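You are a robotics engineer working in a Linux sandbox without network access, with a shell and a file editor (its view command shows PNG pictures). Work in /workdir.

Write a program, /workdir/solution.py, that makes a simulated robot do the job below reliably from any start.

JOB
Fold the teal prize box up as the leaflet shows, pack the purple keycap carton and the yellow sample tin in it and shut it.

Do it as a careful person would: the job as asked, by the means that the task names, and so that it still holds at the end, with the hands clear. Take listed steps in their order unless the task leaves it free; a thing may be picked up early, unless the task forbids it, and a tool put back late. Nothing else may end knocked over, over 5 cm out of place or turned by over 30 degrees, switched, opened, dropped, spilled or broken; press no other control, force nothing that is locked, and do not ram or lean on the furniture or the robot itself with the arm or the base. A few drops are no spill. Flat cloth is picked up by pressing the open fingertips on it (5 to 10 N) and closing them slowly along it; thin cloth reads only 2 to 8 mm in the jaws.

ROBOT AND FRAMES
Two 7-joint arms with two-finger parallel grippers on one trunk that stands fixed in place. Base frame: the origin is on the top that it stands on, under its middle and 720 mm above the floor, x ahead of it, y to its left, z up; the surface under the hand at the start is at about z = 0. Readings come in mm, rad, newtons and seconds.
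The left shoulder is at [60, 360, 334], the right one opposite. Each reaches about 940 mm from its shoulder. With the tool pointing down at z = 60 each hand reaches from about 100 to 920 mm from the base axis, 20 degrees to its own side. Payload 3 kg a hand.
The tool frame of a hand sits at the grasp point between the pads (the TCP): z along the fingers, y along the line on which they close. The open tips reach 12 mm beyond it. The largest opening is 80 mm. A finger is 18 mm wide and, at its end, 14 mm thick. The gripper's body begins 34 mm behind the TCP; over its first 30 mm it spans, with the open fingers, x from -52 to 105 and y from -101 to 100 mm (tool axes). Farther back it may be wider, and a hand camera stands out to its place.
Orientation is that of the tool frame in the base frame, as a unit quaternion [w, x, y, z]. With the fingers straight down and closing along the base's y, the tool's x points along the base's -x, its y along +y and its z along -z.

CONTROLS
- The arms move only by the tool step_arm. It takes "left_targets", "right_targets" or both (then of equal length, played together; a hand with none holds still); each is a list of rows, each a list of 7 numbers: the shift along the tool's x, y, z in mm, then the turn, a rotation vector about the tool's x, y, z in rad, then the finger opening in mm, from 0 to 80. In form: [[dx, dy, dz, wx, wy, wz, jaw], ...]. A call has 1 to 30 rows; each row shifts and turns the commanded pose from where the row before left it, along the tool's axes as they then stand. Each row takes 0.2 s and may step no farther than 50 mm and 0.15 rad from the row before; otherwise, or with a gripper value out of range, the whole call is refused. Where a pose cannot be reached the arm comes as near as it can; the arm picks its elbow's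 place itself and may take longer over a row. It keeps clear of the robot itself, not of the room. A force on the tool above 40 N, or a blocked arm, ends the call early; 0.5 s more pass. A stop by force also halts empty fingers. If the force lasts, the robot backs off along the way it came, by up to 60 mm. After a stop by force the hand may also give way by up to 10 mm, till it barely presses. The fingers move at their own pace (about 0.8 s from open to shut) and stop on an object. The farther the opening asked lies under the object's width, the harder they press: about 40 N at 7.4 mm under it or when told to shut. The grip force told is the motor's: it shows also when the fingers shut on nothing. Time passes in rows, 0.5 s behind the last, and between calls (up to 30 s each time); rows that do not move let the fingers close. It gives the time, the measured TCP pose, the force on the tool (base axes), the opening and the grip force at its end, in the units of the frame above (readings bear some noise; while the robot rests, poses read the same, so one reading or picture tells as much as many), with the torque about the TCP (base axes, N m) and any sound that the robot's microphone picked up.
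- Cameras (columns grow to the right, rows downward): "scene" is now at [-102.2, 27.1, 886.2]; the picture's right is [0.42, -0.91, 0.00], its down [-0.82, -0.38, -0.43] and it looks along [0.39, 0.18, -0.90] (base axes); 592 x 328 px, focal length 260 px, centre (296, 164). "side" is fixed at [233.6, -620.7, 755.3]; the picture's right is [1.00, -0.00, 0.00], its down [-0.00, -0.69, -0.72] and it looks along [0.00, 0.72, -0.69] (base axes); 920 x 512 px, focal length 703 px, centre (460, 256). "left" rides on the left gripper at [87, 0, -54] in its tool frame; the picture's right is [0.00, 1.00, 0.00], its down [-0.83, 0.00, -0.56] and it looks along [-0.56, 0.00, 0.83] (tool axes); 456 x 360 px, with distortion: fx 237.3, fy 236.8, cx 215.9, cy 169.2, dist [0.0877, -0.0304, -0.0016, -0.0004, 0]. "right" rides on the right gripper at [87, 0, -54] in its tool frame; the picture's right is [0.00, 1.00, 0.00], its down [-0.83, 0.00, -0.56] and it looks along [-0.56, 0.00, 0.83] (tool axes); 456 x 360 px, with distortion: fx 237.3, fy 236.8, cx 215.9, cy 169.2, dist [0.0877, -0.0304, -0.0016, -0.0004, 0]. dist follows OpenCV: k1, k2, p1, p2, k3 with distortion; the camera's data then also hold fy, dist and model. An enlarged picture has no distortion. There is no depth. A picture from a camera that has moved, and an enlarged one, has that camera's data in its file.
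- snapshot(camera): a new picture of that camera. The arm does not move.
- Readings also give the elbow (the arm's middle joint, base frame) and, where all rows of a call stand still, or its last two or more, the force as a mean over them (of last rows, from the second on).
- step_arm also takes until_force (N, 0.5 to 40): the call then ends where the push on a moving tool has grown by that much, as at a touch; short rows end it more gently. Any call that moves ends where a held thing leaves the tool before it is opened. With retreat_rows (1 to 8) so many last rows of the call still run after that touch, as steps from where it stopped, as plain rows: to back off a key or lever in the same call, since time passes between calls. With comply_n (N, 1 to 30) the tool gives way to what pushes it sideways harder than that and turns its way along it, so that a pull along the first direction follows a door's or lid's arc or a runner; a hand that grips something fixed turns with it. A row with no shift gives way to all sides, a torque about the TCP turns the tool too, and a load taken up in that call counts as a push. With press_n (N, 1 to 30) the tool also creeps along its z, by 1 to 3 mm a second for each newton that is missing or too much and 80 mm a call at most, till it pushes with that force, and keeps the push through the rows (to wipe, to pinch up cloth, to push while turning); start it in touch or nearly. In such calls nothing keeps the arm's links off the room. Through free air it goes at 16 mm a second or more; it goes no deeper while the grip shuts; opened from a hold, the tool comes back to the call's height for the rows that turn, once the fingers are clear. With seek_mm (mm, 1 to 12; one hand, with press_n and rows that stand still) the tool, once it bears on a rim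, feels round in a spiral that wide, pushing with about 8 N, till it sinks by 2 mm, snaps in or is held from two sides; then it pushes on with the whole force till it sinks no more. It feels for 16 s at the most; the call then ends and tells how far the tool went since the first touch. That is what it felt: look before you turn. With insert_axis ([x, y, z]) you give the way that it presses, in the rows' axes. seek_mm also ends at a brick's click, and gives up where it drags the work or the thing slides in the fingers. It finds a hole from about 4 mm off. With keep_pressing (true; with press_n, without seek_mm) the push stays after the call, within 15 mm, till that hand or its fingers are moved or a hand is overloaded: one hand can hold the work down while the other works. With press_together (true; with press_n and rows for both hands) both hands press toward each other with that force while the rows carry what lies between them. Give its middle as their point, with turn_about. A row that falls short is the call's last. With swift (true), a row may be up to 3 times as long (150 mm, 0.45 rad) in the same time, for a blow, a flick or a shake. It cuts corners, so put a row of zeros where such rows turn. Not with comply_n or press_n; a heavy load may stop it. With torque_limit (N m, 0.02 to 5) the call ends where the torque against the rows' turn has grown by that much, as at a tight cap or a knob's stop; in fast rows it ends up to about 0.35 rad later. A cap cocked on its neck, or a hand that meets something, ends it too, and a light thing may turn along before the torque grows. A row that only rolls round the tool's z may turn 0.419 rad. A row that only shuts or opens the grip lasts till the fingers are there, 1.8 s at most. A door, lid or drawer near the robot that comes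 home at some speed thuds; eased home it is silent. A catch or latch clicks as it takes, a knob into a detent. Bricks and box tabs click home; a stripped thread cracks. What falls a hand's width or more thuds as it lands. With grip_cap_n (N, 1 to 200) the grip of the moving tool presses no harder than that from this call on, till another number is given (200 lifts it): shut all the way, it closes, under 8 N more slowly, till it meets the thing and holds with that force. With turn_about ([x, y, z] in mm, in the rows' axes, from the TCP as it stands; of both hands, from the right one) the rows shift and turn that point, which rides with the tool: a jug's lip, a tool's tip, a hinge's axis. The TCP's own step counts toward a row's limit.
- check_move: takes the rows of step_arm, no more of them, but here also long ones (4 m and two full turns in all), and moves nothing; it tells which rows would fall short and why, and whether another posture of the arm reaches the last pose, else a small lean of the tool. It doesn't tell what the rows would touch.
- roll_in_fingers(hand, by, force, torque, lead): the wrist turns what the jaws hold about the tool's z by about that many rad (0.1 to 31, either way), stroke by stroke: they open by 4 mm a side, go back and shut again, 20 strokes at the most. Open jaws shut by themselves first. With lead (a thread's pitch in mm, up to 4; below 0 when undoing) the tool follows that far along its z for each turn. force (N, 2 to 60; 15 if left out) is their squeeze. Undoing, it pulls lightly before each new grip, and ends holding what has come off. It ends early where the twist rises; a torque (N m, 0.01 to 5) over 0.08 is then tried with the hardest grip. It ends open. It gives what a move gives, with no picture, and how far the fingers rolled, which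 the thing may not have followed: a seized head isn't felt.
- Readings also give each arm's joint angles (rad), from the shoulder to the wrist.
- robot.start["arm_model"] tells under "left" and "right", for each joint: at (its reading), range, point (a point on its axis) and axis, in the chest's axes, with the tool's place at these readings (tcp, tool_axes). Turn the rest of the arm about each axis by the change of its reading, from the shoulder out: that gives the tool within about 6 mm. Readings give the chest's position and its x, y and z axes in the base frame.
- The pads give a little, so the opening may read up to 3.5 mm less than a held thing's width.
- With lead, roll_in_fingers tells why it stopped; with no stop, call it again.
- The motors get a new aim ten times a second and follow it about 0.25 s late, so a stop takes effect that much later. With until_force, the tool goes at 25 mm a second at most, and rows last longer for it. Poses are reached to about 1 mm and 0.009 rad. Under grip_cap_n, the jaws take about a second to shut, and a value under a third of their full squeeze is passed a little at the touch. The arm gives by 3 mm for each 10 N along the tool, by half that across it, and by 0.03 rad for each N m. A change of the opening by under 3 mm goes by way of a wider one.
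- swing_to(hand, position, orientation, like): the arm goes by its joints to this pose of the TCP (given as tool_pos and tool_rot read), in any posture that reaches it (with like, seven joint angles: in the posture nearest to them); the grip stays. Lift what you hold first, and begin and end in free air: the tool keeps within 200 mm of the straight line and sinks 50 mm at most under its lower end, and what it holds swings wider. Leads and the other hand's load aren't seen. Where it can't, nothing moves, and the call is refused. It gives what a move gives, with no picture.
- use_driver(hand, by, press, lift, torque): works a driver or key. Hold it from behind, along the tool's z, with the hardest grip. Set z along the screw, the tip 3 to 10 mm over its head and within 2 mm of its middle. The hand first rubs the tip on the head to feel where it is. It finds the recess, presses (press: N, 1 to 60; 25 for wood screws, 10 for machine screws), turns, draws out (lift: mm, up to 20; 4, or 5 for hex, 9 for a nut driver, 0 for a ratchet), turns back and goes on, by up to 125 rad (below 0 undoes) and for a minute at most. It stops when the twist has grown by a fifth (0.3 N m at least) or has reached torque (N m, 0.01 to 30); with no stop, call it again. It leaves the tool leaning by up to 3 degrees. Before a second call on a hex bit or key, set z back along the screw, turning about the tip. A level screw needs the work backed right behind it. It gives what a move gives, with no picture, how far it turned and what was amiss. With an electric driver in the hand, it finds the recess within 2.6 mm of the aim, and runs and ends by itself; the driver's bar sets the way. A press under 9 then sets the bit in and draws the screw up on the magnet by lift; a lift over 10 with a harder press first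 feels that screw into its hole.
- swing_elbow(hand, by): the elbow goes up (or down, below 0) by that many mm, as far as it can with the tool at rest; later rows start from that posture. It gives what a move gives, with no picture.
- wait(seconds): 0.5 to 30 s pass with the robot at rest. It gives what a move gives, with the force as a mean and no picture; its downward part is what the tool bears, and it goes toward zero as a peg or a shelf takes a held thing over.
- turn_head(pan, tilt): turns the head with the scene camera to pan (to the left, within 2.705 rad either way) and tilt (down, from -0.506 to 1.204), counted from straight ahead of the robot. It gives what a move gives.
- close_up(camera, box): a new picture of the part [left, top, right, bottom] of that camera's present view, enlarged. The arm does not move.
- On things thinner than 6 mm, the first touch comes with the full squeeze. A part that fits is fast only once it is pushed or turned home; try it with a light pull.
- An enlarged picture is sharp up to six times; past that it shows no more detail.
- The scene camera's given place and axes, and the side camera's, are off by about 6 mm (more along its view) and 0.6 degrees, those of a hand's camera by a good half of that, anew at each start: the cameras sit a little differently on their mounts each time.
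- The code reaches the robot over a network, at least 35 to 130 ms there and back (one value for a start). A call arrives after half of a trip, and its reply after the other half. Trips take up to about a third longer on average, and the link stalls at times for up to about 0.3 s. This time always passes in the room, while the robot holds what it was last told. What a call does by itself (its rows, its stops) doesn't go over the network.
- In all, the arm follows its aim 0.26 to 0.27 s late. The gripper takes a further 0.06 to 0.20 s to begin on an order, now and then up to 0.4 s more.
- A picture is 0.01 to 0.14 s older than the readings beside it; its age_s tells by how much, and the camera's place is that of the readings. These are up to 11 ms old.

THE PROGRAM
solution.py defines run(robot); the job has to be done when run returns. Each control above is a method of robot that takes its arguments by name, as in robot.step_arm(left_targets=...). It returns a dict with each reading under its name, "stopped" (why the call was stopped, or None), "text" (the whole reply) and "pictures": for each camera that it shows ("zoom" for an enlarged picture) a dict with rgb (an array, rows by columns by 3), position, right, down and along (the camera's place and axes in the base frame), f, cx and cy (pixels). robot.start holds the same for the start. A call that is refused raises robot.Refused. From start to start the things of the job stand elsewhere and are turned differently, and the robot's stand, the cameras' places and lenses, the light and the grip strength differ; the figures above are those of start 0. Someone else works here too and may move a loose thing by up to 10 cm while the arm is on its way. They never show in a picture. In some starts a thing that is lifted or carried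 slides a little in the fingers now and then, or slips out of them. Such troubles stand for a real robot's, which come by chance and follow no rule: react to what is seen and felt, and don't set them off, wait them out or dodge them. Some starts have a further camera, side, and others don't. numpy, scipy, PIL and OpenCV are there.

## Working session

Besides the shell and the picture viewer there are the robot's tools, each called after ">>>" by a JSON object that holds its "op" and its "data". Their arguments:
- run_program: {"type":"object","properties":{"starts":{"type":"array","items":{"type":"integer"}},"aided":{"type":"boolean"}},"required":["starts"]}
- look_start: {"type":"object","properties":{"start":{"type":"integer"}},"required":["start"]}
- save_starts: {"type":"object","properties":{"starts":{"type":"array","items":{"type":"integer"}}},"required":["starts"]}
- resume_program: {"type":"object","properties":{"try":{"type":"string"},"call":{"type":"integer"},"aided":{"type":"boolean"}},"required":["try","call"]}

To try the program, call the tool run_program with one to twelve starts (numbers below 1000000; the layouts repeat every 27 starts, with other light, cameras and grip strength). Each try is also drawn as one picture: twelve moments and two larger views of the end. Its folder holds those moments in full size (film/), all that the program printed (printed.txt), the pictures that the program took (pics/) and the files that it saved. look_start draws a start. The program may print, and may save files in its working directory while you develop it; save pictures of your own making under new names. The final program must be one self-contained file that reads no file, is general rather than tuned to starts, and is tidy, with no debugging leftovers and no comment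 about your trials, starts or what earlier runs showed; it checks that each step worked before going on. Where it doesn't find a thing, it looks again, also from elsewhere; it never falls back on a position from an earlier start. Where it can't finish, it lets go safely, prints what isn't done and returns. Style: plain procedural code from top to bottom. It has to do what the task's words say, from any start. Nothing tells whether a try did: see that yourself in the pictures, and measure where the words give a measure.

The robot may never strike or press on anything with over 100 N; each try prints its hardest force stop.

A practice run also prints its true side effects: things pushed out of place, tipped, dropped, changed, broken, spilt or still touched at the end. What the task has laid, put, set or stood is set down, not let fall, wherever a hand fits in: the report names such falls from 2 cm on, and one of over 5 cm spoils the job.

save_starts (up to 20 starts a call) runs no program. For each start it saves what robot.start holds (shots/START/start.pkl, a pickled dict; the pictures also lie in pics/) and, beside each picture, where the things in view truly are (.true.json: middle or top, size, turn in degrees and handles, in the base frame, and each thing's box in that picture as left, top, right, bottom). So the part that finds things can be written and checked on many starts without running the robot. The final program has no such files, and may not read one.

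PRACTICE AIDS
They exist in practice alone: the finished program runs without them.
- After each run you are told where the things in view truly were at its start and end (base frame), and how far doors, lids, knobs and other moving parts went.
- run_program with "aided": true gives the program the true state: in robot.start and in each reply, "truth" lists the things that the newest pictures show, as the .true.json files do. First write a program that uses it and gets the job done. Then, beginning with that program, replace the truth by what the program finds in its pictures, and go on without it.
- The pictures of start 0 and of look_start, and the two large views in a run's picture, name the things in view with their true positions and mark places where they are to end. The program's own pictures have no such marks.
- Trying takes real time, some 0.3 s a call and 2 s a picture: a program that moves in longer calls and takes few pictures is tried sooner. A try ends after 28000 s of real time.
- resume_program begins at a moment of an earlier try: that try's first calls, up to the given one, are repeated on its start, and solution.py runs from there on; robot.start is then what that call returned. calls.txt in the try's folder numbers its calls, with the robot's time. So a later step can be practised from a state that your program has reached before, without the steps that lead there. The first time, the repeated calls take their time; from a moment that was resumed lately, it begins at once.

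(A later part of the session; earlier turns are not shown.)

```bash
cd /workdir && cat src/d2_see.py src/c_move.py
```

```text
# ---------------------------------------------------------------- pictures

CAMERAS = ('scene', 'left', 'right')
SHOT_AXES = ('right', 'down', 'along')
MOUNT_DOUBT = np.array([[4., 4., 6., 0.007, 0.007, 0.007], [2.3, 2.3, 3.5, 0.004, 0.004, 0.004], [2.3, 2.3, 3.5, 0.004, 0.004, 0.004]])
STAND = np.array([(x, side * 360, z, r) for side in (1, -1) for x, z, r in (
    (-25, 0, 112), (55, 0, 100), (30, 70, 92), (60, 140, 82), (60, 210, 82), (60, 270, 90), (60, 334, 100))] + [
    (min(5, 26 - 0.2 * z), 0, z, 54 if z < 160 else 30 - z / 100) for z in range(0, 740, 20)], float)


def robot_balls(camera):
    """Balls that cover what a camera may see of the robot."""
    balls = [STAND]
    for hand in HANDS:
        p, R, centres, _ = chain(hand, joints(hand))
        balls.append(np.column_stack([centres, RADII + 12])[:FIRST_WRIST if hand == camera else None])
        half = reading(hand, 'opening') / 2
        fingers = np.array([(0, side * y, z, r) for side in (1, -1) for y, z, r in (
            (half + 7, 4, 15), (half + 8, -7, 16), (half + 13, -19, 19), (half + 18, -32, 23), (20, -58, 36), (65, -58, 36))])
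        balls.append(np.column_stack([p + fingers[:, :3] @ R.T, fingers[:, 3]]))
        if hand not in free_hands():
            grip, axes = state['held']['keys'][1]
            balls.append([(*(p + R @ axes.T @ ([0, v, 15] - grip)), 34) for v in (-40, -20, 0, 20, 40)])
    return np.concatenate(balls)


def mounted(view, mounts):
    """The view with its camera's place corrected for the way that the camera sits on its mount."""
    (origin, axes), mount = view['told'], mounts[view['camera']]
    return dict(view, origin=origin + axes @ mount[:3], axes=axes @ Rotation.from_rotvec(mount[3:]).as_matrix())


def view_of(camera, reply):
    """A picture without distortion, with its camera's data and a mask of where nothing is in the way."""
    shot = next(iter(reply['pictures'].values()))
    focal, centre = np.array([shot['f'], shot.get('fy', shot['f'])]), np.array([shot['cx'], shot['cy']])
    image = np.dstack([shot['rgb'], np.ones(shot['rgb'].shape[:2])]).astype('f4')
    if 'dist' in shot:
        image = cv2.undistort(image, np.array([[focal[0], 0, centre[0]], [0, focal[1], centre[1]], [0, 0, 1]]), np.array(shot['dist']))
    view = {'camera': CAMERAS.index(camera), 'told': (np.array(shot['position']), np.array([shot[name] for name in SHOT_AXES]).T),
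            'focal': focal, 'centre': centre - 0.5, 'rgb': image[..., :3],
            'clear': ndimage.binary_erosion(image[..., 3] > 0.99, iterations=2)}
    view = mounted(view, state['mounts'])
    pixels = np.stack(np.meshgrid(np.arange(1.5, image.shape[1], 4), np.arange(1.5, image.shape[0], 4)), -1)
    rays = np.dstack([(pixels - centre) / focal, np.ones(pixels.shape[:2])]) @ view['axes'].T
    view['rays'] = rays / np.linalg.norm(rays, axis=-1, keepdims=True)
    balls = robot_balls(camera) - np.append(view['origin'], 0)
    reach = np.sqrt(np.maximum((balls[:, :3] ** 2).sum(1) - balls[:, 3] ** 2, 1))
    hide(view, (view['rays'] @ (balls[:, :3] / reach[:, None]).T).max(-1) > 1)
    hide_tall_things(view)
    return add_colours(view)


def hide(view, rays):
    view['clear'] &= ~np.kron(rays, np.ones((4, 4), bool))


def hide_tall_things(view):
    levels = np.arange(5, min(view['origin'][2], 275), 15)
    steps = (levels - view['origin'][2])[:, None, None, None] / np.minimum(view['rays'][..., 2:], -0.01)
    under = lookup(ndimage.maximum_filter(state['heights'], 3), view['origin'] + steps * view['rays'])
    hide(view, (under > np.maximum(levels, 35)[:, None, None]).any(0))


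def add_colours(view):
    """Maps that are above zero where the picture shows a colour."""
    rgb = view['rgb'] / state['whites'][view['camera']]
    r, g, b = np.moveaxis(rgb, -1, 0)
    bright = rgb.max(-1) + 12
    view['teal'] = (np.minimum(g, b) - r) / bright - 0.23
    view['pale'] = view['teal'] + 0.14
    view['purple'] = np.minimum(b - g - 0.11 * bright, r - g - 0.025 * bright) / bright
    view['yellow'] = np.minimum(g - b - 0.34 * bright, g - r + 0.23 * bright) / bright
    view['vivid'] = np.minimum(np.ptp(rgb, axis=-1) / bright - 0.36, bright / 100 - 0.4)
    view['plain'] = np.minimum(0.05 - np.ptp(cv2.blur(rgb, (5, 5)), axis=-1) / bright, bright / 100 - 0.7)
    return view


def project(view, points):
    """Pixels of points, and the size of a pixel at each."""
    local = (points - view['origin']) @ view['axes']
    depth = np.maximum(local[..., 2:], 1)
    return view['centre'] + view['focal'] * local[..., :2] / depth, depth[..., 0] / view['focal'][0]


def at_pixels(image, pixels):
    column, row = (np.clip(pixels[..., i] + 0.5, 0, image.shape[1 - i] - 1).astype(int) for i in (0, 1))
    return image[row, column]


def votes(views, colour, points):
    """For each view and point: 1 where it shows the colour, -1 where it shows something else, 0 where it shows nothing."""
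    return np.array([at_pixels(np.where(view[colour] > 0, 1, -1).astype('i1') * view['clear'], project(view, points)[0])
                     for view in views])


def poses_around(pose, reach, step, swing, turn):
    shifts, turns = np.arange(-reach, reach + step / 2, step), np.radians(np.arange(-swing, swing + turn / 2, turn))
    return pose + np.stack(np.meshgrid(shifts, shifts, turns), -1).reshape(-1, 3)


def best_match(views, colour, inside, outside, poses, pass_mark=0.):
    """The pose at which the inside points show a colour and the outside points do not, and its score.

    Each view adds up to 1 to the score, less the pass mark.
    """
    points = np.vstack([inside, outside])
    weights = np.concatenate([np.full(len(part), sign * 0.5 / max(len(part), 1)) for sign, part in ((1, inside), (-1, outside))])
    scores = []
    for part in np.array_split(poses, len(poses) // 2000 + 1):
        seen = votes(views, colour, placed(part, points))
        scores.extend(seen.sum(0) @ weights - pass_mark * np.abs(seen).sum(0) @ np.abs(weights))
    best = poses[np.array(scores) >= max(scores) - 1e-6]
    return best[pose_distance(best, best.mean(0)).argmin()], max(scores)


# ---------------------------------------------------------------- seeing the box

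RIM = np.concatenate([(part['rim'] + np.roll(part['rim'], -1, 0)) / 2 for part in PANELS.values()])
RIM_WAY = np.concatenate([np.roll(part['rim'], -1, 0) - part['rim'] for part in PANELS.values()]) / 14
RIM_PANEL = np.concatenate([[name] * len(part['rim']) for name, part in PANELS.items()])


def folded(points, pose, bends):
    """Points of the flat sheet, one for each point of its rim, put where they are on the folded box."""
    moved = np.empty_like(points)
    for name, (R, t) in panel_frames(bends).items():
        moved[..., RIM_PANEL == name, :] = points[..., RIM_PANEL == name, :] @ R.T + t
    return placed(pose, moved)


def silhouette(view, pose, bends):
    mask = np.zeros(view['clear'].shape, 'u1')
    for name, (R, t) in panel_frames(bends).items():
        rim = PANELS[name]['rim']
        pixels, size = project(view, placed(pose, np.vstack([rim - 1.5 * UP, rim + 1.5 * UP]) @ R.T + t))
        pixels = pixels[size > 0.1]
        if len(pixels):
            cv2.fillConvexPoly(mask, cv2.convexHull(np.round(pixels * 16).astype('i4')), 1, shift=4)
    return mask > 0


def find_edges(view, pose, bends, reach):
    """For the rim points on the box's outline in a view: which they are, the way outward, and where along it the teal ends."""
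    (pixels, ahead, face), (size, _, _) = project(view, folded(np.stack([RIM, RIM + RIM_WAY, RIM + 1.5 * UP]), pose, bends))
    outward = (ahead - pixels) @ [[0, 1], [-1, 0]]
    outward /= np.linalg.norm(outward, axis=1, keepdims=True) + 1e-9
    mask = silhouette(view, pose, bends)
    probe = outward * np.maximum(2.2, 3 / size)[:, None]
    outward *= np.where(at_pixels(mask, pixels + probe), -1, 1)[:, None]
    chosen = np.nonzero(np.all([at_pixels(view['clear'], pixels + outward * (gap / size)[:, None]) for gap in (-4, 0, 4)] + [
        ~at_pixels(mask, pixels + outward * np.maximum(2.2, gap / size)[:, None]) for gap in (3, 6, 9)] + [size > 0.1], 0))[0]
    pixels, outward, size = pixels[chosen], outward[chosen], size[chosen]
    thickness = np.abs(((face[chosen] - pixels) * outward).sum(1))
    gaps = np.linspace(-reach, reach, 61)
    line = pixels[:, None] + outward[:, None] * (thickness[:, None] + gaps / size[:, None])[..., None]
    teal = ndimage.map_coordinates(view['teal'], [line[..., 1], line[..., 0]], order=1)
    ends = (teal[:, :-1] > 0) & (teal[:, 1:] <= 0) & at_pixels(view['clear'], line)[:, 1:]
    gap = np.where(ends, gaps[:-1] + (gaps[1] - gaps[0]) * teal[:, :-1] / np.maximum(teal[:, :-1] - teal[:, 1:], 1e-6), 99)
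    gap = np.take_along_axis(gap, np.abs(gap).argmin(1)[:, None], 1)[:, 0]
    return {'chosen': chosen, 'outward': outward * size[:, None], 'gap': gap, 'noise': 2 + 1.2 * size}


def fit_box(views, pose, bends, doubt, calibrate=False):
    """Fit the box's pose and folding angles, and the cameras' mounts if asked, to the box's outline in these views.

    The result also tells the share of the outline that was found where it should be, and the length of that outline.
    """
    names = [name for name in bends if bends[name]]
    first = np.concatenate([pose, [bends[name] for name in names], state['mounts'].ravel()])
    doubts = np.concatenate([[doubt, doubt, doubt / 150], [3.] * len(names), MOUNT_DOUBT.ravel() if calibrate else []])

    def unpacked(values):
        return {'pose': values[:3], 'bends': {**bends, **dict(zip(names, values[3:]))}, 'mounts': values[-18:].reshape(3, 6)}

    def outline(values, edges):
        fit = unpacked(values)
        points = folded(RIM, fit['pose'], fit['bends'])
        return np.concatenate([(project(mounted(view, fit['mounts']), points[edge['chosen']])[0] * edge['outward']).sum(1)
                               for view, edge in zip(views, edges)])

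    values = first.copy()
    for reach in np.maximum(doubt * np.array([1, 0.8, 0.55, 0.33, 0, 0, 0]), 6):
        fit = unpacked(values)
        edges = [find_edges(mounted(view, fit['mounts']), fit['pose'], fit['bends'], reach) for view in views]
        gap, noise = (np.concatenate([edge[key] for edge in edges]) for key in ('gap', 'noise'))
        weight = (gap < 99) / noise ** 2 / (1 + (4 * gap / reach) ** 2)
        now = outline(values, edges)
        slopes = 100 * np.array([outline(values + step, edges) - now for step in np.eye(len(doubts), len(first)) * doubts[:, None] / 100])
        drift = (values - first)[:len(doubts)] / doubts
        values[:len(doubts)] += doubts * np.linalg.solve(slopes * weight @ slopes.T + np.eye(len(doubts)), slopes @ (weight * gap) - drift)
    state['edges'] = edges  #D
    return dict(unpacked(values), share=(np.abs(gap) < 4).sum() / max(len(gap), 1), length=14 * len(gap))


def search_box(views, bends, poses):
    """The pose among these, or near one of them, that puts most of the box where the views show teal."""
    points = np.concatenate([(0.8 * part['rim'][::3] + 0.2 * part['rim'].mean(0)) @ R.T + t
                             for part, (R, t) in zip(PANELS.values(), panel_frames(bends).values())])
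    pose = best_match(views, 'teal', points, points[:0], poses.reshape(-1, 3))[0]
    return best_match(views, 'teal', points, points[:0], poses_around(pose, 25, 5, 9, 3))[0]


def best_outcome(views, pose, outcomes):
    """The set of folding angles that suits the views best; of equally good ones, the nearest to the first."""
    scores = [-6. * sum(abs(outcome[name] - outcomes[0][name]) for name in outcome) for outcome in outcomes]
    for view in views:
        worth = np.where(view['teal'] > 0, 1, -1) * view['clear'] * project(view, pose * [1, 1, 0])[1].clip(0, 4) ** 2
        scores = np.add(scores, [worth[silhouette(view, pose, state['bends'] | outcome)].sum() for outcome in outcomes])
    return outcomes[np.argmax(scores)]


def balance_whites(views):
    """Take the grey of the table in front of the robot as each camera's white."""
    ground = CELLS[50:85, 65:115].reshape(-1, 3)
    for camera in range(3):
        colours = [at_pixels(view['rgb'], pixels)[at_pixels(view['clear'] & (view['vivid'] < -0.18), pixels)]
                   for view in views if view['camera'] == camera for pixels in project(view, ground)[:1]]
        white = np.median(np.concatenate([np.ones((1, 3)), *colours]), 0)
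        state['whites'][camera] = white / white.mean()
    for view in views:
        add_colours(view)


# ---------------------------------------------------------------- moving

def note(reply):
    state['reply'] = reply
    state['clicks'] += reply['text'].count('click')
    return reply


def reading(hand, name):
    return np.array(state['reply'][hand + '_' + name], float)


def tool_pose(hand):
    return reading(hand, 'tool_pos'), Rotation.from_quat(np.roll(reading(hand, 'tool_rot'), -1)).as_matrix()


def aim(hand):
    return state['aim'][hand]


def stepped(poses, step, turn):
    """Fill in a list of tool poses so that no step is longer than given."""
    path = [poses[0]]
    for (p0, R0), (p1, R1) in zip(poses, poses[1:]):
        twist = Rotation.from_matrix(R0.T @ R1).as_rotvec()
        count = int(max(np.linalg.norm(p1 - p0) / step, np.linalg.norm(twist) / turn) + 0.999) or 1
        path += [(p0 + (p1 - p0) * k, R0 @ Rotation.from_rotvec(twist * k).as_matrix())
                 for k in np.arange(1, count + 1) / count]
    return path


def move(hand, way, jaw=None, step=40., turn=0.13, **manner):
    """Move through positions or poses (position, axes). Returns True if a touch ended the move; fails on other stops."""
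    poses = [aim(hand)]
    for goal in way:
        poses.append(goal if isinstance(goal, tuple) else (goal, poses[-1][1]))
    path = stepped(poses, step, turn)
    if jaw is not None:
        state['jaw'][hand] = float(jaw)
    while len(path) > 1:
        part = path[:31]
        rows = [[*(R0.T @ (p1 - p0)).tolist(), *Rotation.from_matrix(R0.T @ R1).as_rotvec().tolist(), state['jaw'][hand]]
                for (p0, R0), (p1, R1) in zip(part, part[1:])]
        reply = note(state['robot'].step_arm(**{hand + '_targets': rows}, **manner))
        why = str(reply['stopped'] or '')
        row = int((re.findall(r'row (\d+)', why) or [len(rows)])[0])
        seen = state['aim'][hand] = tool_pose(hand)
        if 'left the tool' in why:
            path = stepped([seen] + (path[row + 1:] or path[-1:]), step, turn)
        elif 'until_force' in manner and 'line' in why:
            (p0, R), (p1, _) = part[row - 1:row + 1]
            line = (p1 - p0) / max(np.linalg.norm(p1 - p0), 1e-6)
            state['aim'][hand] = p0 + line * ((seen[0] - p0) @ line), R
            trace_move(hand, aim(hand)[0], reply)  #D
            return True
        elif 'until_force' in manner and 'passed its limit' in why:
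            trace_move(hand, seen[0], reply)  #D
            return True
        elif why or 'out of reach' in reply['text']:
            trace_move(hand, seen[0], reply)  #D
            raise Trouble('the %s hand was stopped or fell short' % hand)
        else:
            p, R = part[-1]
            state['aim'][hand] = np.append(p[:2], seen[0][2]) if 'press_n' in manner else p, R
            path = path[30:]
        trace_move(hand, aim(hand)[0], reply)  #D
    return False


def stay(hand, rows, **manner):
    move(hand, [aim(hand)[0]] * rows, **manner)


def settle(hand):
    """In free air the hand is where it was told to be; take that up again if the count has drifted."""
    p, R = tool_pose(hand)
    if np.linalg.norm(p - aim(hand)[0]) > 1.6:
        state['aim'][hand] = p, aim(hand)[1]


def lower(hand, p, R, jaw=None):
    """Come down onto a pose from above, slowing down toward the end."""
    move(hand, [(p + 32 * UP, R), p + 20 * UP], jaw)
    settle(hand)
    move(hand, [p + 10 * UP, p + 3 * UP, p])


def rise(hand, height=None):
    """Lift the hand straight up. The first step is long enough to take any pressure off at once."""
    p = aim(hand)[0]
    top = np.append(p[:2], max(HOVER if height is None else height, p[2] + 30))
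    move(hand, [p + 25 * UP, top])
    settle(hand)
    if aim(hand)[0][2] < top[2] - 4:
        move(hand, [top])


def swing(hand, q):
    """Go to a posture by the joints. Returns False if the robot refuses."""
    robot = state['robot']
    p, R = chain(hand, q)[:2]
    try:
        reply = note(robot.swing_to(hand=hand, position=p.tolist(), like=q.tolist(),
                                    orientation=np.roll(Rotation.from_matrix(R).as_quat(), 1).tolist()))
    except robot.Refused as why:  #D
        log('  REFUSED swing', hand, q.round(2).tolist(), joints(OTHER[hand]).tolist(), why)  #D
        state['refused'][hand].append(q)  #D
        return False  #D
    except robot.Refused:
        state['refused'][hand].append(q)
        return False
    state['aim'][hand] = p, R
    state['passed'][hand].append(q)
    trace_swing(hand, q, reply)  #D
    if reply['stopped'] or np.linalg.norm(tool_pose(hand)[0] - p) > 6:
        state['aim'][hand] = tool_pose(hand)
        raise Trouble('the %s arm did not get to its place' % hand)
    return True
```

```bash
cd /workdir && cat src/d3_room.py src/d_plan.py
```

```text
# ---------------------------------------------------------------- seeing the room

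PRIZES = {'purple keycap carton': {'colour': 'purple', 'size': np.array([50., 95.]), 'across': -32.},
          'yellow sample tin': {'colour': 'yellow', 'size': np.array([48., 78.]), 'across': 34.5}}
DRAWINGS = [(u, w) for w in (236, 151) for u in (-150, -50, 50, 150)] + [(-155, 62), (-27, 60), (127, 56)]
MARGINS = [(u, w) for w in (236, 151) for u in (-205, -100, 0, 100, 205)] + [
    (u, w) for w in (275, 195, 107) for u in (-150, -50, 50, 150)] + [(-95, 60), (45, 60), (80, 60), (185, 56)]


def local_cells(pose):
    """Each cell of the map in the axes of a thing."""
    return np.moveaxis((CELLS - pose * [1, 1, 0]) @ pose_axes(pose), -1, 0)[:2]


def cells_under_box():
    mask = np.zeros(SHAPE[:2], 'u1')
    for name, (R, t) in panel_frames(state['bends']).items():
        corners = placed(state['pose'], PANELS[name]['outline'] @ R.T + t)
        cv2.fillPoly(mask, [np.round((corners - CORNER)[:, 1::-1] / CELL).astype('i4')], 1)
    return mask > 0


def find_leaflet(views):
    """Heights of the leaflet on its stand, which is told by the pattern of its drawings."""
    drawings, margins = (np.array([(u, 0.485 * w - 99, 0.875 * w) for u, w in spots]) for spots in (DRAWINGS, MARGINS))
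    pose = best_match(views, 'pale', drawings, margins, poses_around(np.array([250., 0, 0]), 550, 25, 175, 10))[0]
    drawings, margins = ((points[:, None] + [(0, 0, 0), (16, 0, 0), (-16, 0, 0), (0, 5, 9), (0, -5, -9)]).reshape(-1, 3)
                         for points in (drawings, margins))
    near = [poses_around(pose + placed(pose * UP, shift * U), 25, 5, 10, 2.5) for shift in (-100, -50, 0, 50, 100)]
    pose, score = best_match(views, 'pale', drawings, margins, np.vstack(near))
    state['leaflet'] = pose, score  #D
    u, v = local_cells(pose)
    return np.clip(1.9 * (v + 106), 0, 272) * (np.abs(u) < 218) * (v < 104) * (score > 0.3)


def find_prize(views, name, within):
    """The pose of a prize in a part of the map, or None."""
    colour, half = PRIZES[name]['colour'], PRIZES[name]['size'] / 2
    rim = np.array([(a, b) for a in np.linspace(-1, 1, 5) for b in np.linspace(-1, 1, 9) if max(abs(a), abs(b)) == 1])

    def rings(*gaps):
        return np.array([[*point, 15.5] for gap in gaps for point in rim * (half + gap)])

    spots = CELLS[within & ndimage.binary_dilation((votes(views, colour, CELLS + 15 * UP) > 0).any(0))]
    if len(spots) == 0:
        return None
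    poses = (spots[:, None] + np.outer(np.radians(np.arange(0, 180, 15)), UP)).reshape(-1, 3)
    pose = best_match(views, colour, rings(-7), rings(12, 30), poses, 0.55)[0]
    for reach in (9, 3):
        pose, score = best_match(views, colour, rings(-1, -3, -6), rings(1.5, 4, 7, 10), poses_around(pose, reach, reach / 4, reach, reach / 4), 0.3)
    state['score'] = score  #D
    return pose if score > 0.15 else None


def find_table(views, covered):
    """The table top: the convex shape round the box and the plain grey that goes on from it."""
    plain = ndimage.binary_opening((votes(views, 'plain', CELLS) > 0).any(0), iterations=3)
    parts = ndimage.label(plain | ndimage.binary_dilation(covered, iterations=3))[0]
    top = np.isin(parts, parts[covered]) & plain | ndimage.binary_erosion(covered, iterations=6)
    hull = cv2.convexHull(np.argwhere(top)[:, ::-1].astype('i4'))
    return cv2.fillConvexPoly(np.zeros(SHAPE[:2], 'u1'), hull, 1) > 0


def find_other_things(views, within):
    """Heights of whatever else lies on the table: all the space that no view can see through, if it shows some colour."""
    for view in views:
        box = ndimage.binary_dilation(silhouette(view, state['pose'], state['bends']) & (view['pale'] > 0), iterations=2)
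        view['bare'] = ndimage.binary_opening(view['plain'] > 0, iterations=2) | box
    heights = np.zeros(SHAPE[:2])
    for z in range(0, 100, 10):
        seen = votes(views, 'bare', CELLS + (z + 3) * UP)
        heights[within & (seen.max(0) < 1) & (seen.min(0) < 0) & (heights >= z)] = z + 10
    parts = ndimage.label(ndimage.binary_opening(heights > 0, iterations=2))[0]
    coloured = (parts > 0) & np.isin(parts, parts[(votes(views, 'vivid', CELLS + 10 * UP) > 0).any(0)])
    things = ndimage.binary_fill_holes(ndimage.binary_closing(coloured, iterations=2))
    return ndimage.grey_dilation(np.maximum(ndimage.grey_closing(heights, 7), 10) * things, 3)


def cells_within(pose, size):
    u, v = local_cells(pose)
    return (np.abs(u) < size[0] / 2) & (np.abs(v) < size[1] / 2)


def update_map(with_prizes=True):
    heights = state['heights'].copy()
    if with_prizes:
        heights[cells_within(state['board'], (166, 166))] = 8
        for name, pose in state['prizes'].items():
            heights[cells_within(pose, PRIZES[name]['size'] + 8)] = 25
    map_room(heights, state['table top'])


# ---------------------------------------------------------------- looking

TOUR = np.array([[0.1, -0.8, 0., 2.45, 0., 1.5, -1.47], [0.45, -0.2, 0., 2., 0., 1.35, -2.75], [-0.8, -0.23, 0., 2., 0., 1.35, -3.3]])


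def picture(camera):
    return view_of(camera, state['robot'].snapshot(camera=camera))


def close_up(points):
    """An enlarged picture of these points from the head."""
    pixels = project(state['overview'], points)[0]
    size = np.array(state['overview']['clear'].shape[::-1])
    low = np.clip(pixels.min(0) - 14, 0, size - 60)
    return view_of('scene', state['robot'].close_up(camera='scene', box=[*low.tolist(), *np.clip(pixels.max(0) + 14, low + 60, size).tolist()]))


def tour(variant):
    """Pictures of the table from the head and from high postures of the free hands. Each variant looks from elsewhere."""
    views = []
    park()
    for pan in (0.5 * variant, -0.5 * variant, 0.) if variant else (0.,):
        note(state['robot'].turn_head(pan=pan, tilt=1.2))
        views.append(picture('scene'))
    state['overview'] = views[-1]
    for hand in free_hands():
        for q in TOUR + variant * np.array([-0.12, 0, 0, 0, 0, 0, 0.9]):
            travel({hand: q})
            views.append(picture(hand))
        park()
    return views


def survey():
    """Find the box, the prizes, the table and what else is on it, and learn how the cameras sit on their mounts."""
    map_room(270. * (CELLS[..., 0] > 380), np.ones(SHAPE[:2], bool))
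    for hand in HANDS:
        rise(hand, 400)
    views = []
    for variant in range(3):
        views += tour(variant)
        if make_out_room(views):
            return update_map()
    raise Trouble('the box or a prize is not to be found')


def make_out_room(views):
    balance_whites(views)
    state['heights'] = find_leaflet(views)
    for view in views:
        hide_tall_things(view)
    fit = max((fit_box(views, search_box(views, {}, poses), {}, 30, True) for poses in np.split(POSES[::2, ::2], 4, 2)),
              key=lambda fit: fit['share'])
    if fit['share'] < 0.75:
        return False
    state['pose'], state['mounts'] = fit['pose'], fit['mounts']
    views = [mounted(view, fit['mounts']) for view in views]
    state['prizes'] = {name: find_prize(views, name, np.ones(SHAPE[:2], bool)) for name in PRIZES}
    if any(pose is None for pose in state['prizes'].values()):
        return False
    carton, tin = state['prizes'].values()
    state['board'] = np.append((carton + tin)[:2] / 2, np.arctan2(*(tin - carton)[1::-1]))
    state['board'] += placed(state['board'] * UP, -12 * V)
    state['table top'] = find_table(views, cells_under_box())
    others = find_other_things(views, state['table top'] & ~cells_within(state['board'], (190, 190)))
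    state['heights'] = np.maximum(state['heights'], others)
    return True


def see_box(outcomes=({},), views=()):
    """Get the arms out of the way and find the box again, and which of these sets of folding angles it has come to."""
    park()
    pose, bends = state['pose'], state['bends'] | outcomes[0]
    views = [close_up(placed(pose, np.vstack([rim_points(bends), rim_points(state['bends'])]))), *views]
    for attempt in range(4):
        if attempt:
            views = views + tour(attempt - 2) if attempt > 1 else [views[0], picture('scene')]
            pose = search_box(views, bends, poses_around(state['pose'], 140, 20, 60 * attempt, 10))
        for doubt in (20, 8, 8):
            outcome = best_outcome(views, pose, outcomes)
            bends = state['bends'] | outcome
            fit = fit_box(views, pose, bends, doubt)
            pose = fit['pose']
        trace_look('park', fit, views, outcome)  #D
        if fit['share'] > (0.6 if pose_distance(pose, state['pose']) < 20 else 0.75 - 0.05 * attempt) and fit['length'] > 300:
            state['pose'], state['bends'] = pose, bends
            return views
    raise Trouble('the box is not to be found')


def check_box(hands):
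    """Look at the box once more from the hands above it."""
    views = [picture(hand) for hand in hands]
    fit = fit_box(views, state['pose'], state['bends'], 10)
    trace_look('hover', fit, views)  #D
    if fit['length'] > 100 and fit['share'] < 0.55 or pose_distance(fit['pose'], state['pose']) > 20:
        raise Trouble('the box is not where it was')
    state['pose'] = fit['pose']


def see_prize(name, views):
    """Find a prize again, in these views or else from farther round."""
    for attempt in range(4):
        pose = find_prize(views, name, state['table top'])
        if pose is not None:
            return pose
        views = views + (tour(attempt - 1) if attempt else [picture('scene')])
    raise Trouble('the %s is not to be found' % name)


# ---------------------------------------------------------------- planning

CELL = 10.
CORNER = np.array([-400., -900., 0.])
SHAPE = (135, 181, 75)
CELLS = CORNER + CELL * np.stack(np.meshgrid(*map(np.arange, SHAPE[:2]), 0, indexing='ij'), -1)[:, :, 0]
GRID = [np.arange(40., 561, 20), np.arange(-440., 501, 20), np.radians(np.arange(-180., 180, 10))]
POSES = np.stack(np.meshgrid(*GRID, indexing='ij'), -1)
HOVER = 105.
TWISTS = np.array([0., 0.35, -0.35, 0.7, -0.7, 0.87, -0.87, 1.05, -1.05])
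ROOMY = 22.
HOME = np.array([-1.15, -0.3, 0., 2.2, 0., 1.25, -0.5])


def lookup(field, points):
    index = (points - CORNER)[..., :field.ndim] / CELL
    return ndimage.map_coordinates(field, np.moveaxis(index, -1, 0), order=1, mode='nearest')


def least_over_grid(field, points):
    """For each pose of the grid, the least value of a map under these points of the box."""
    fine = ndimage.zoom(field, [(2 * n - 1) / n for n in field.shape], order=1)
    rows, columns = (np.round((GRID[i] - CORNER[i]) * 2 / CELL).astype(int) for i in (0, 1))
    least = np.empty(POSES.shape[:3])
    for i, yaw in enumerate(GRID[2]):
        shift = np.round(placed([0, 0, yaw], points) * 2 / CELL).astype(int)
        least[..., i] = fine[np.clip(rows[:, None, None] + shift[:, 0], 0, fine.shape[0] - 1),
                             np.clip(columns[:, None] + shift[:, 1], 0, fine.shape[1] - 1)].min(-1)
    return least


def map_room(heights, table):
    """Turn a map of the things' heights and of the table top into distances, with the robot's stand added."""
    z = CELL * np.arange(SHAPE[2])
    x, y = CELLS[..., 0, None], CELLS[..., 1, None]
    pole = np.hypot(x + 0.2 * np.maximum(z - 130, 0), y) < np.where(z <= 130, 44, 28)
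    feet = np.hypot(x - np.clip(x, -20, 60), np.abs(y) - 360)
    shoulders = np.sqrt((x - SHOULDER[0]) ** 2 + (np.abs(y) + SHOULDER[1]) ** 2 + (z - SHOULDER[2]) ** 2) < 100
    solid = ((z < heights[..., None]) & (heights[..., None] > 0)) | pole | shoulders | (feet < np.where(z < 180, 105, 78)) & (z < 280)
    state['space'] = (CELL * ndimage.distance_transform_edt(~solid) - CELL / 2).astype('f4')
    state['stand'] = signed_distance(((np.hypot(x, y) < 56) | (feet < 78))[..., 0])
    state['ground'] = signed_distance(heights > 0)
    state['table'] = -signed_distance(table)


def signed_distance(inside):
    return CELL * np.where(inside, 0.5 - ndimage.distance_transform_edt(inside), ndimage.distance_transform_edt(~inside) - 0.5)


def ball_gap(a, b, ra=WIDE, rb=WIDE):
    """Smallest gap between two sets of balls."""
    square = (a * a).sum(-1)[..., :, None] + (b * b).sum(-1)[..., None, :] - 2 * a @ b.swapaxes(-1, -2)
    return (np.sqrt(np.maximum(square, 0)) - ra[:, None] - rb).min((-1, -2))


def freedom(hand, q, by_joints=False):
    """The room that an arm has toward its joints' ends, singular postures, the things around and itself, and its balls."""
    balls, jacobian = chain(hand, q)[2:]
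    room = slack(q)
    if not by_joints:
        strain = np.trace(np.linalg.inv(jacobian @ jacobian.swapaxes(-1, -2) + 1e-6 * np.eye(6)), axis1=-1, axis2=-2)
        room = np.minimum(room, 350 * (strain ** -0.5 - 0.025))
    around = (lookup(state['space'], balls[..., FIRST_FREE:, :]) - RADII[FIRST_FREE:]).min(-1)
    above = (balls[..., FIRST_FREE:FIRST_WRIST + 6, 2] - RADII[FIRST_FREE:FIRST_WRIST + 6]).min(-1) - 55
    own = ball_gap(balls[..., :FIRST_FREE, :], balls[..., FIRST_WRIST:, :], RADII[:FIRST_FREE], RADII[FIRST_WRIST:]) - 28
    return np.min([room, around, above, own], 0), balls


def body_gap(p, R, points, jaw=None):
    """Gap between the gripper's body and points or the table, in the same axes. With jaw, the fingers count for points that stand up."""
    local = (points - p) @ R
    outside = np.maximum(BODY[:, 0] - local[:, None], local[:, None] - BODY[:, 1]).max(-1).min()
    if jaw is not None:
        beside = np.abs(local[points[:, 2] > 12] - [0, 0, -11]) - [PAD[0] + 3, jaw / 2 + PAD[1] + 3, 23]
        outside = min(outside, beside.max(-1).min(initial=99))
    return min(outside, p[2] + np.minimum(BODY[:, 0] * R[2], BODY[:, 1] * R[2]).sum(-1).min())


def ways(hand, options, poses, keep):
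    """For each box pose, the best few postures in which an arm can go through the key poses of one of the options."""
    p = placed(poses, np.array([[key[0] for key in option['keys']] for option in options]))
    R = pose_axes(poses)[:, None, None] @ np.array([[key[1] for key in option['keys']] for option in options])
    hand_balls = p[..., None, :] + (BALLS[6][:, :3] - LINKS[6]) @ R.swapaxes(-1, -2)
    near = (lookup(state['space'], hand_balls) - BALLS[6][:, 3]).min((-1, -2))
    on_table = lookup(state['table'], placed(poses, np.array([option['spot'] for option in options])))
    which, choice = np.nonzero((near > 0) & (on_table > 25))
    q = posture(hand, p[which, choice][:, None], R[which, choice][:, None], TWISTS[:, None])
    fair = (slack(q).min(-1) > 8) & (np.abs(np.diff(q[..., [4, 5, 6]], axis=-2)).max((-1, -2), initial=0) < 1.2)
    pair, twist = np.nonzero(fair & (np.cumsum(fair, 1) <= (9 if len(poses) == 1 else 3)))
    q, which, choice = q[pair, twist], which[pair], choice[pair]
    p, R, room = p[which, choice], R[which, choice], np.full(len(q), 99.)
    for k in range(1, q.shape[1] if len(poses) == 1 and len(q) else 0):
        q[:, k], turn = q[:, k - 1], Rotation.from_matrix(R[:, k] @ R[:, k - 1].swapaxes(1, 2)).as_rotvec()
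        for part in (0.25, 0.5, 0.75, 1):
            goal = p[:, k - 1] + part * (p[:, k] - p[:, k - 1])
            q[:, k] = follow(hand, q[:, k], goal, Rotation.from_rotvec(part * turn).as_matrix() @ R[:, k - 1])
            room = np.minimum(room, freedom(hand, q[:, k])[0])
    at_keys, balls = freedom(hand, q)
    room = np.minimum(room, at_keys.min(-1))
    for refused in state['refused'][hand]:
        room[np.abs(q[:, 0] - refused).max(-1) < 0.15] = 0
    liking = np.array([option.get('cost', 0.) for option in options])[choice] + 3 * np.abs(TWISTS[twist])
    liking += 25 * (np.clip(q[:, 0, 0] - 1.55, 0, None) + np.clip(-0.6 - q[:, 0, 1], 0, None))
    order = np.lexsort((liking - np.minimum(room, ROOMY), which))
    best = {}
    for i in order[room[order] > 0]:
        if len(best.setdefault(which[i], [])) < keep:
            best[which[i]].append(i)
    return {n: {'room': room[i], 'cost': liking[i], 'q': q[i], 'balls': balls[i], 'choice': choice[i]} for n, i in best.items()}


def assignments(step, poses):
    """For each box pose, the best way to share a step between the arms: a score and each role's hand, option and posture."""
    results = [(-99., None)] * len(poses)
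    keep = 80 if len(poses) == 1 else 16
    for worker in step.get('hands', HANDS):
        working = ways(worker, step['worker'], poses, keep // 2)
        open_poses = sorted(working)
        if not open_poses:
            continue
        if 'holder' not in step:
            for n, work in working.items():
                room = np.minimum(work['room'], ball_gap(work['balls'], chain(OTHER[worker], HOME)[2]).min(-1))
                score = np.where(room > 7, np.minimum(room, ROOMY) - 0.5 * work['cost'], -99)
                w = score.argmax()
                if score[w] > results[n][0]:
                    results[n] = score[w], {'worker': dict(step['worker'][work['choice'][w]], hand=worker, q=work['q'][w])}
            continue
        holding = ways(OTHER[worker], step['holder'], poses[open_poses], keep)
        for i, held in holding.items():
            n = open_poses[i]
            work = working[n]
            a, b = held['balls'][:, None], work['balls'][None]
            gaps = np.minimum(ball_gap(a[:, :, -1:], b).min(-1), ball_gap(a[:, :, 0], b[:, :, 0]))
            room = np.minimum(np.minimum(held['room'][:, None], work['room']), gaps)
            score = np.where(room > 7, np.minimum(room, ROOMY) - 0.5 * (held['cost'][:, None] + work['cost']), -99)
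            h, w = np.unravel_index(score.argmax(), score.shape)
            if score[h, w] > results[n][0]:
                results[n] = score[h, w], {
                    'holder': dict(step['holder'][held['choice'][h]], hand=OTHER[worker], q=held['q'][h]),
                    'worker': dict(step['worker'][work['choice'][w]], hand=worker, q=work['q'][w])}
    return results


def joints(hand):
    return reading(hand, 'joint angles')


def find_route(hand, start, goal, other):
    """Postures that take an arm from start to goal, clear of the things, the box and the other arm's posture; or None.

    Routes grow from both ends toward random postures until two of them meet.
    """
    case = hand, start, goal, other  #D
    other = chain(OTHER[hand], other)[2]
    if ball_gap(chain(hand, goal)[2], other) < 2:
        return None
    box = rim_points(state['bends'])
    box = np.vstack([placed(state['pose'], box[box[:, 2] > 70][::2]), -999 * UP])
    random, ends = state['random'], np.array([start, goal])

    def room_of(q):
        room, balls = freedom(hand, q, by_joints=True)
        return np.min([room, ball_gap(balls, other), (balls[..., 2] - RADII).min(-1) - 62,
                       ball_gap(balls, box, RADII, np.full(len(box), 8.))], 0)

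    def advance(a, b):
        q = np.linspace(a, b, int(np.abs(b - a).max() / 0.09) + 6, axis=1)
        wanted = np.minimum((room_of(ends) - 3 + 60 * np.abs(q[..., None, :] - ends).max(-1)).min(-1), 25) - attempt / 3
        count = np.cumprod(room_of(q) > wanted, 1).sum(1)
        return q[np.arange(len(q)), np.maximum(count - 2, 0) + (count == q.shape[1])], count == q.shape[1]

    def apart(a, b):
        return np.linalg.norm((a - b) * [1.5, 1.5, 1, 1, 0.5, 0.5, 0.3], axis=-1)

    trees, targets = ([[start]], [[goal]]), ends.mean(0)[None]
    for attempt in range(36):
        met = np.ones(len(targets), bool)
        for tree in trees:
            tips = np.array([route[-1] for route in tree])
            nearest = apart(targets[:, None], tips).argmin(1)
            reached, arrived = advance(tips[nearest], targets)
            tree += [tree[i] + [q] for i, q in zip(nearest, reached)]
            met &= arrived
        routes = [np.array(trees[0][i] + trees[1][i][-2::-1]) for i in np.nonzero(met)[0] - len(targets)]
        if routes:
            route = min(routes, key=lambda route: apart(route[1:], route[:-1]).sum())
            kept = [0]
            while kept[-1] < len(route) - 1:
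                ahead = route[kept[-1] + 1:]
                kept.append(kept[-1] + 1 + np.nonzero(advance(np.tile(route[kept[-1]], (len(ahead), 1)), ahead)[1])[0].max(initial=0))
            return route[kept]
        p, R = chain(hand, ends)[:2]
        lifted = follow(hand, np.tile(ends, (6, 1, 1)), p + random.uniform([-30, -30, 0], [30, 30, 150], (6, 2, 3)), R)
        mixed = random.dirichlet([1, 1, 0.2 + attempt / 10], 24) @ np.vstack([lifted[0], HOME])
        grown = np.array([tree[i][-1] for tree in trees for i in random.integers(len(tree), size=8)])
        targets = np.vstack([*lifted, *state['passed'][hand][-6:], mixed + random.normal(0, 0.1 * min(attempt, 6), (24, 7)),
                             grown + random.normal(0, 0.15, (16, 7))])
        targets = np.clip(targets, LOW + 0.1, HIGH - 0.1)
    trace_route(case)  #D
    return None


def travel(goals):
    """Take the arms by their joints to these postures, one after the other; if need be, one first makes way for the other."""
    for attempt in range(4):
        now = {hand: joints(hand) for hand in HANDS}
        moves = [(hand, q) for hand, q in goals.items() if np.abs(q - now[hand]).max() > 0.02][::(-1) ** attempt]
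        orders = [moves, moves[::-1]][:len(moves) or 1] + [
            [(hand, HOME), (OTHER[hand], goals.get(OTHER[hand], now[OTHER[hand]])), (hand, goals.get(hand, now[hand]))]
            for hand in HANDS]
        for order in orders:
            postures, routes = dict(now), []
            for hand, q in order:
                route = find_route(hand, postures[hand], q, postures[OTHER[hand]])
                if route is None:
                    break
                postures[hand] = q
                routes.append((hand, route))
            else:
                break
        else:
            break
        if all(swing(hand, q) for hand, route in routes for q0, q1 in zip(route, route[1:]) if np.abs(q1 - q0).max() > 0.02
               for q in np.linspace(q0, q1, int(np.abs(q1 - q0).max() / 1.4) + 2)[1:]):
            return
    raise Trouble('the arms have no free way')


def park():
    travel({hand: HOME for hand in sorted(HANDS, key=lambda hand: np.abs(joints(hand) - HOME)[:2].sum())})
```

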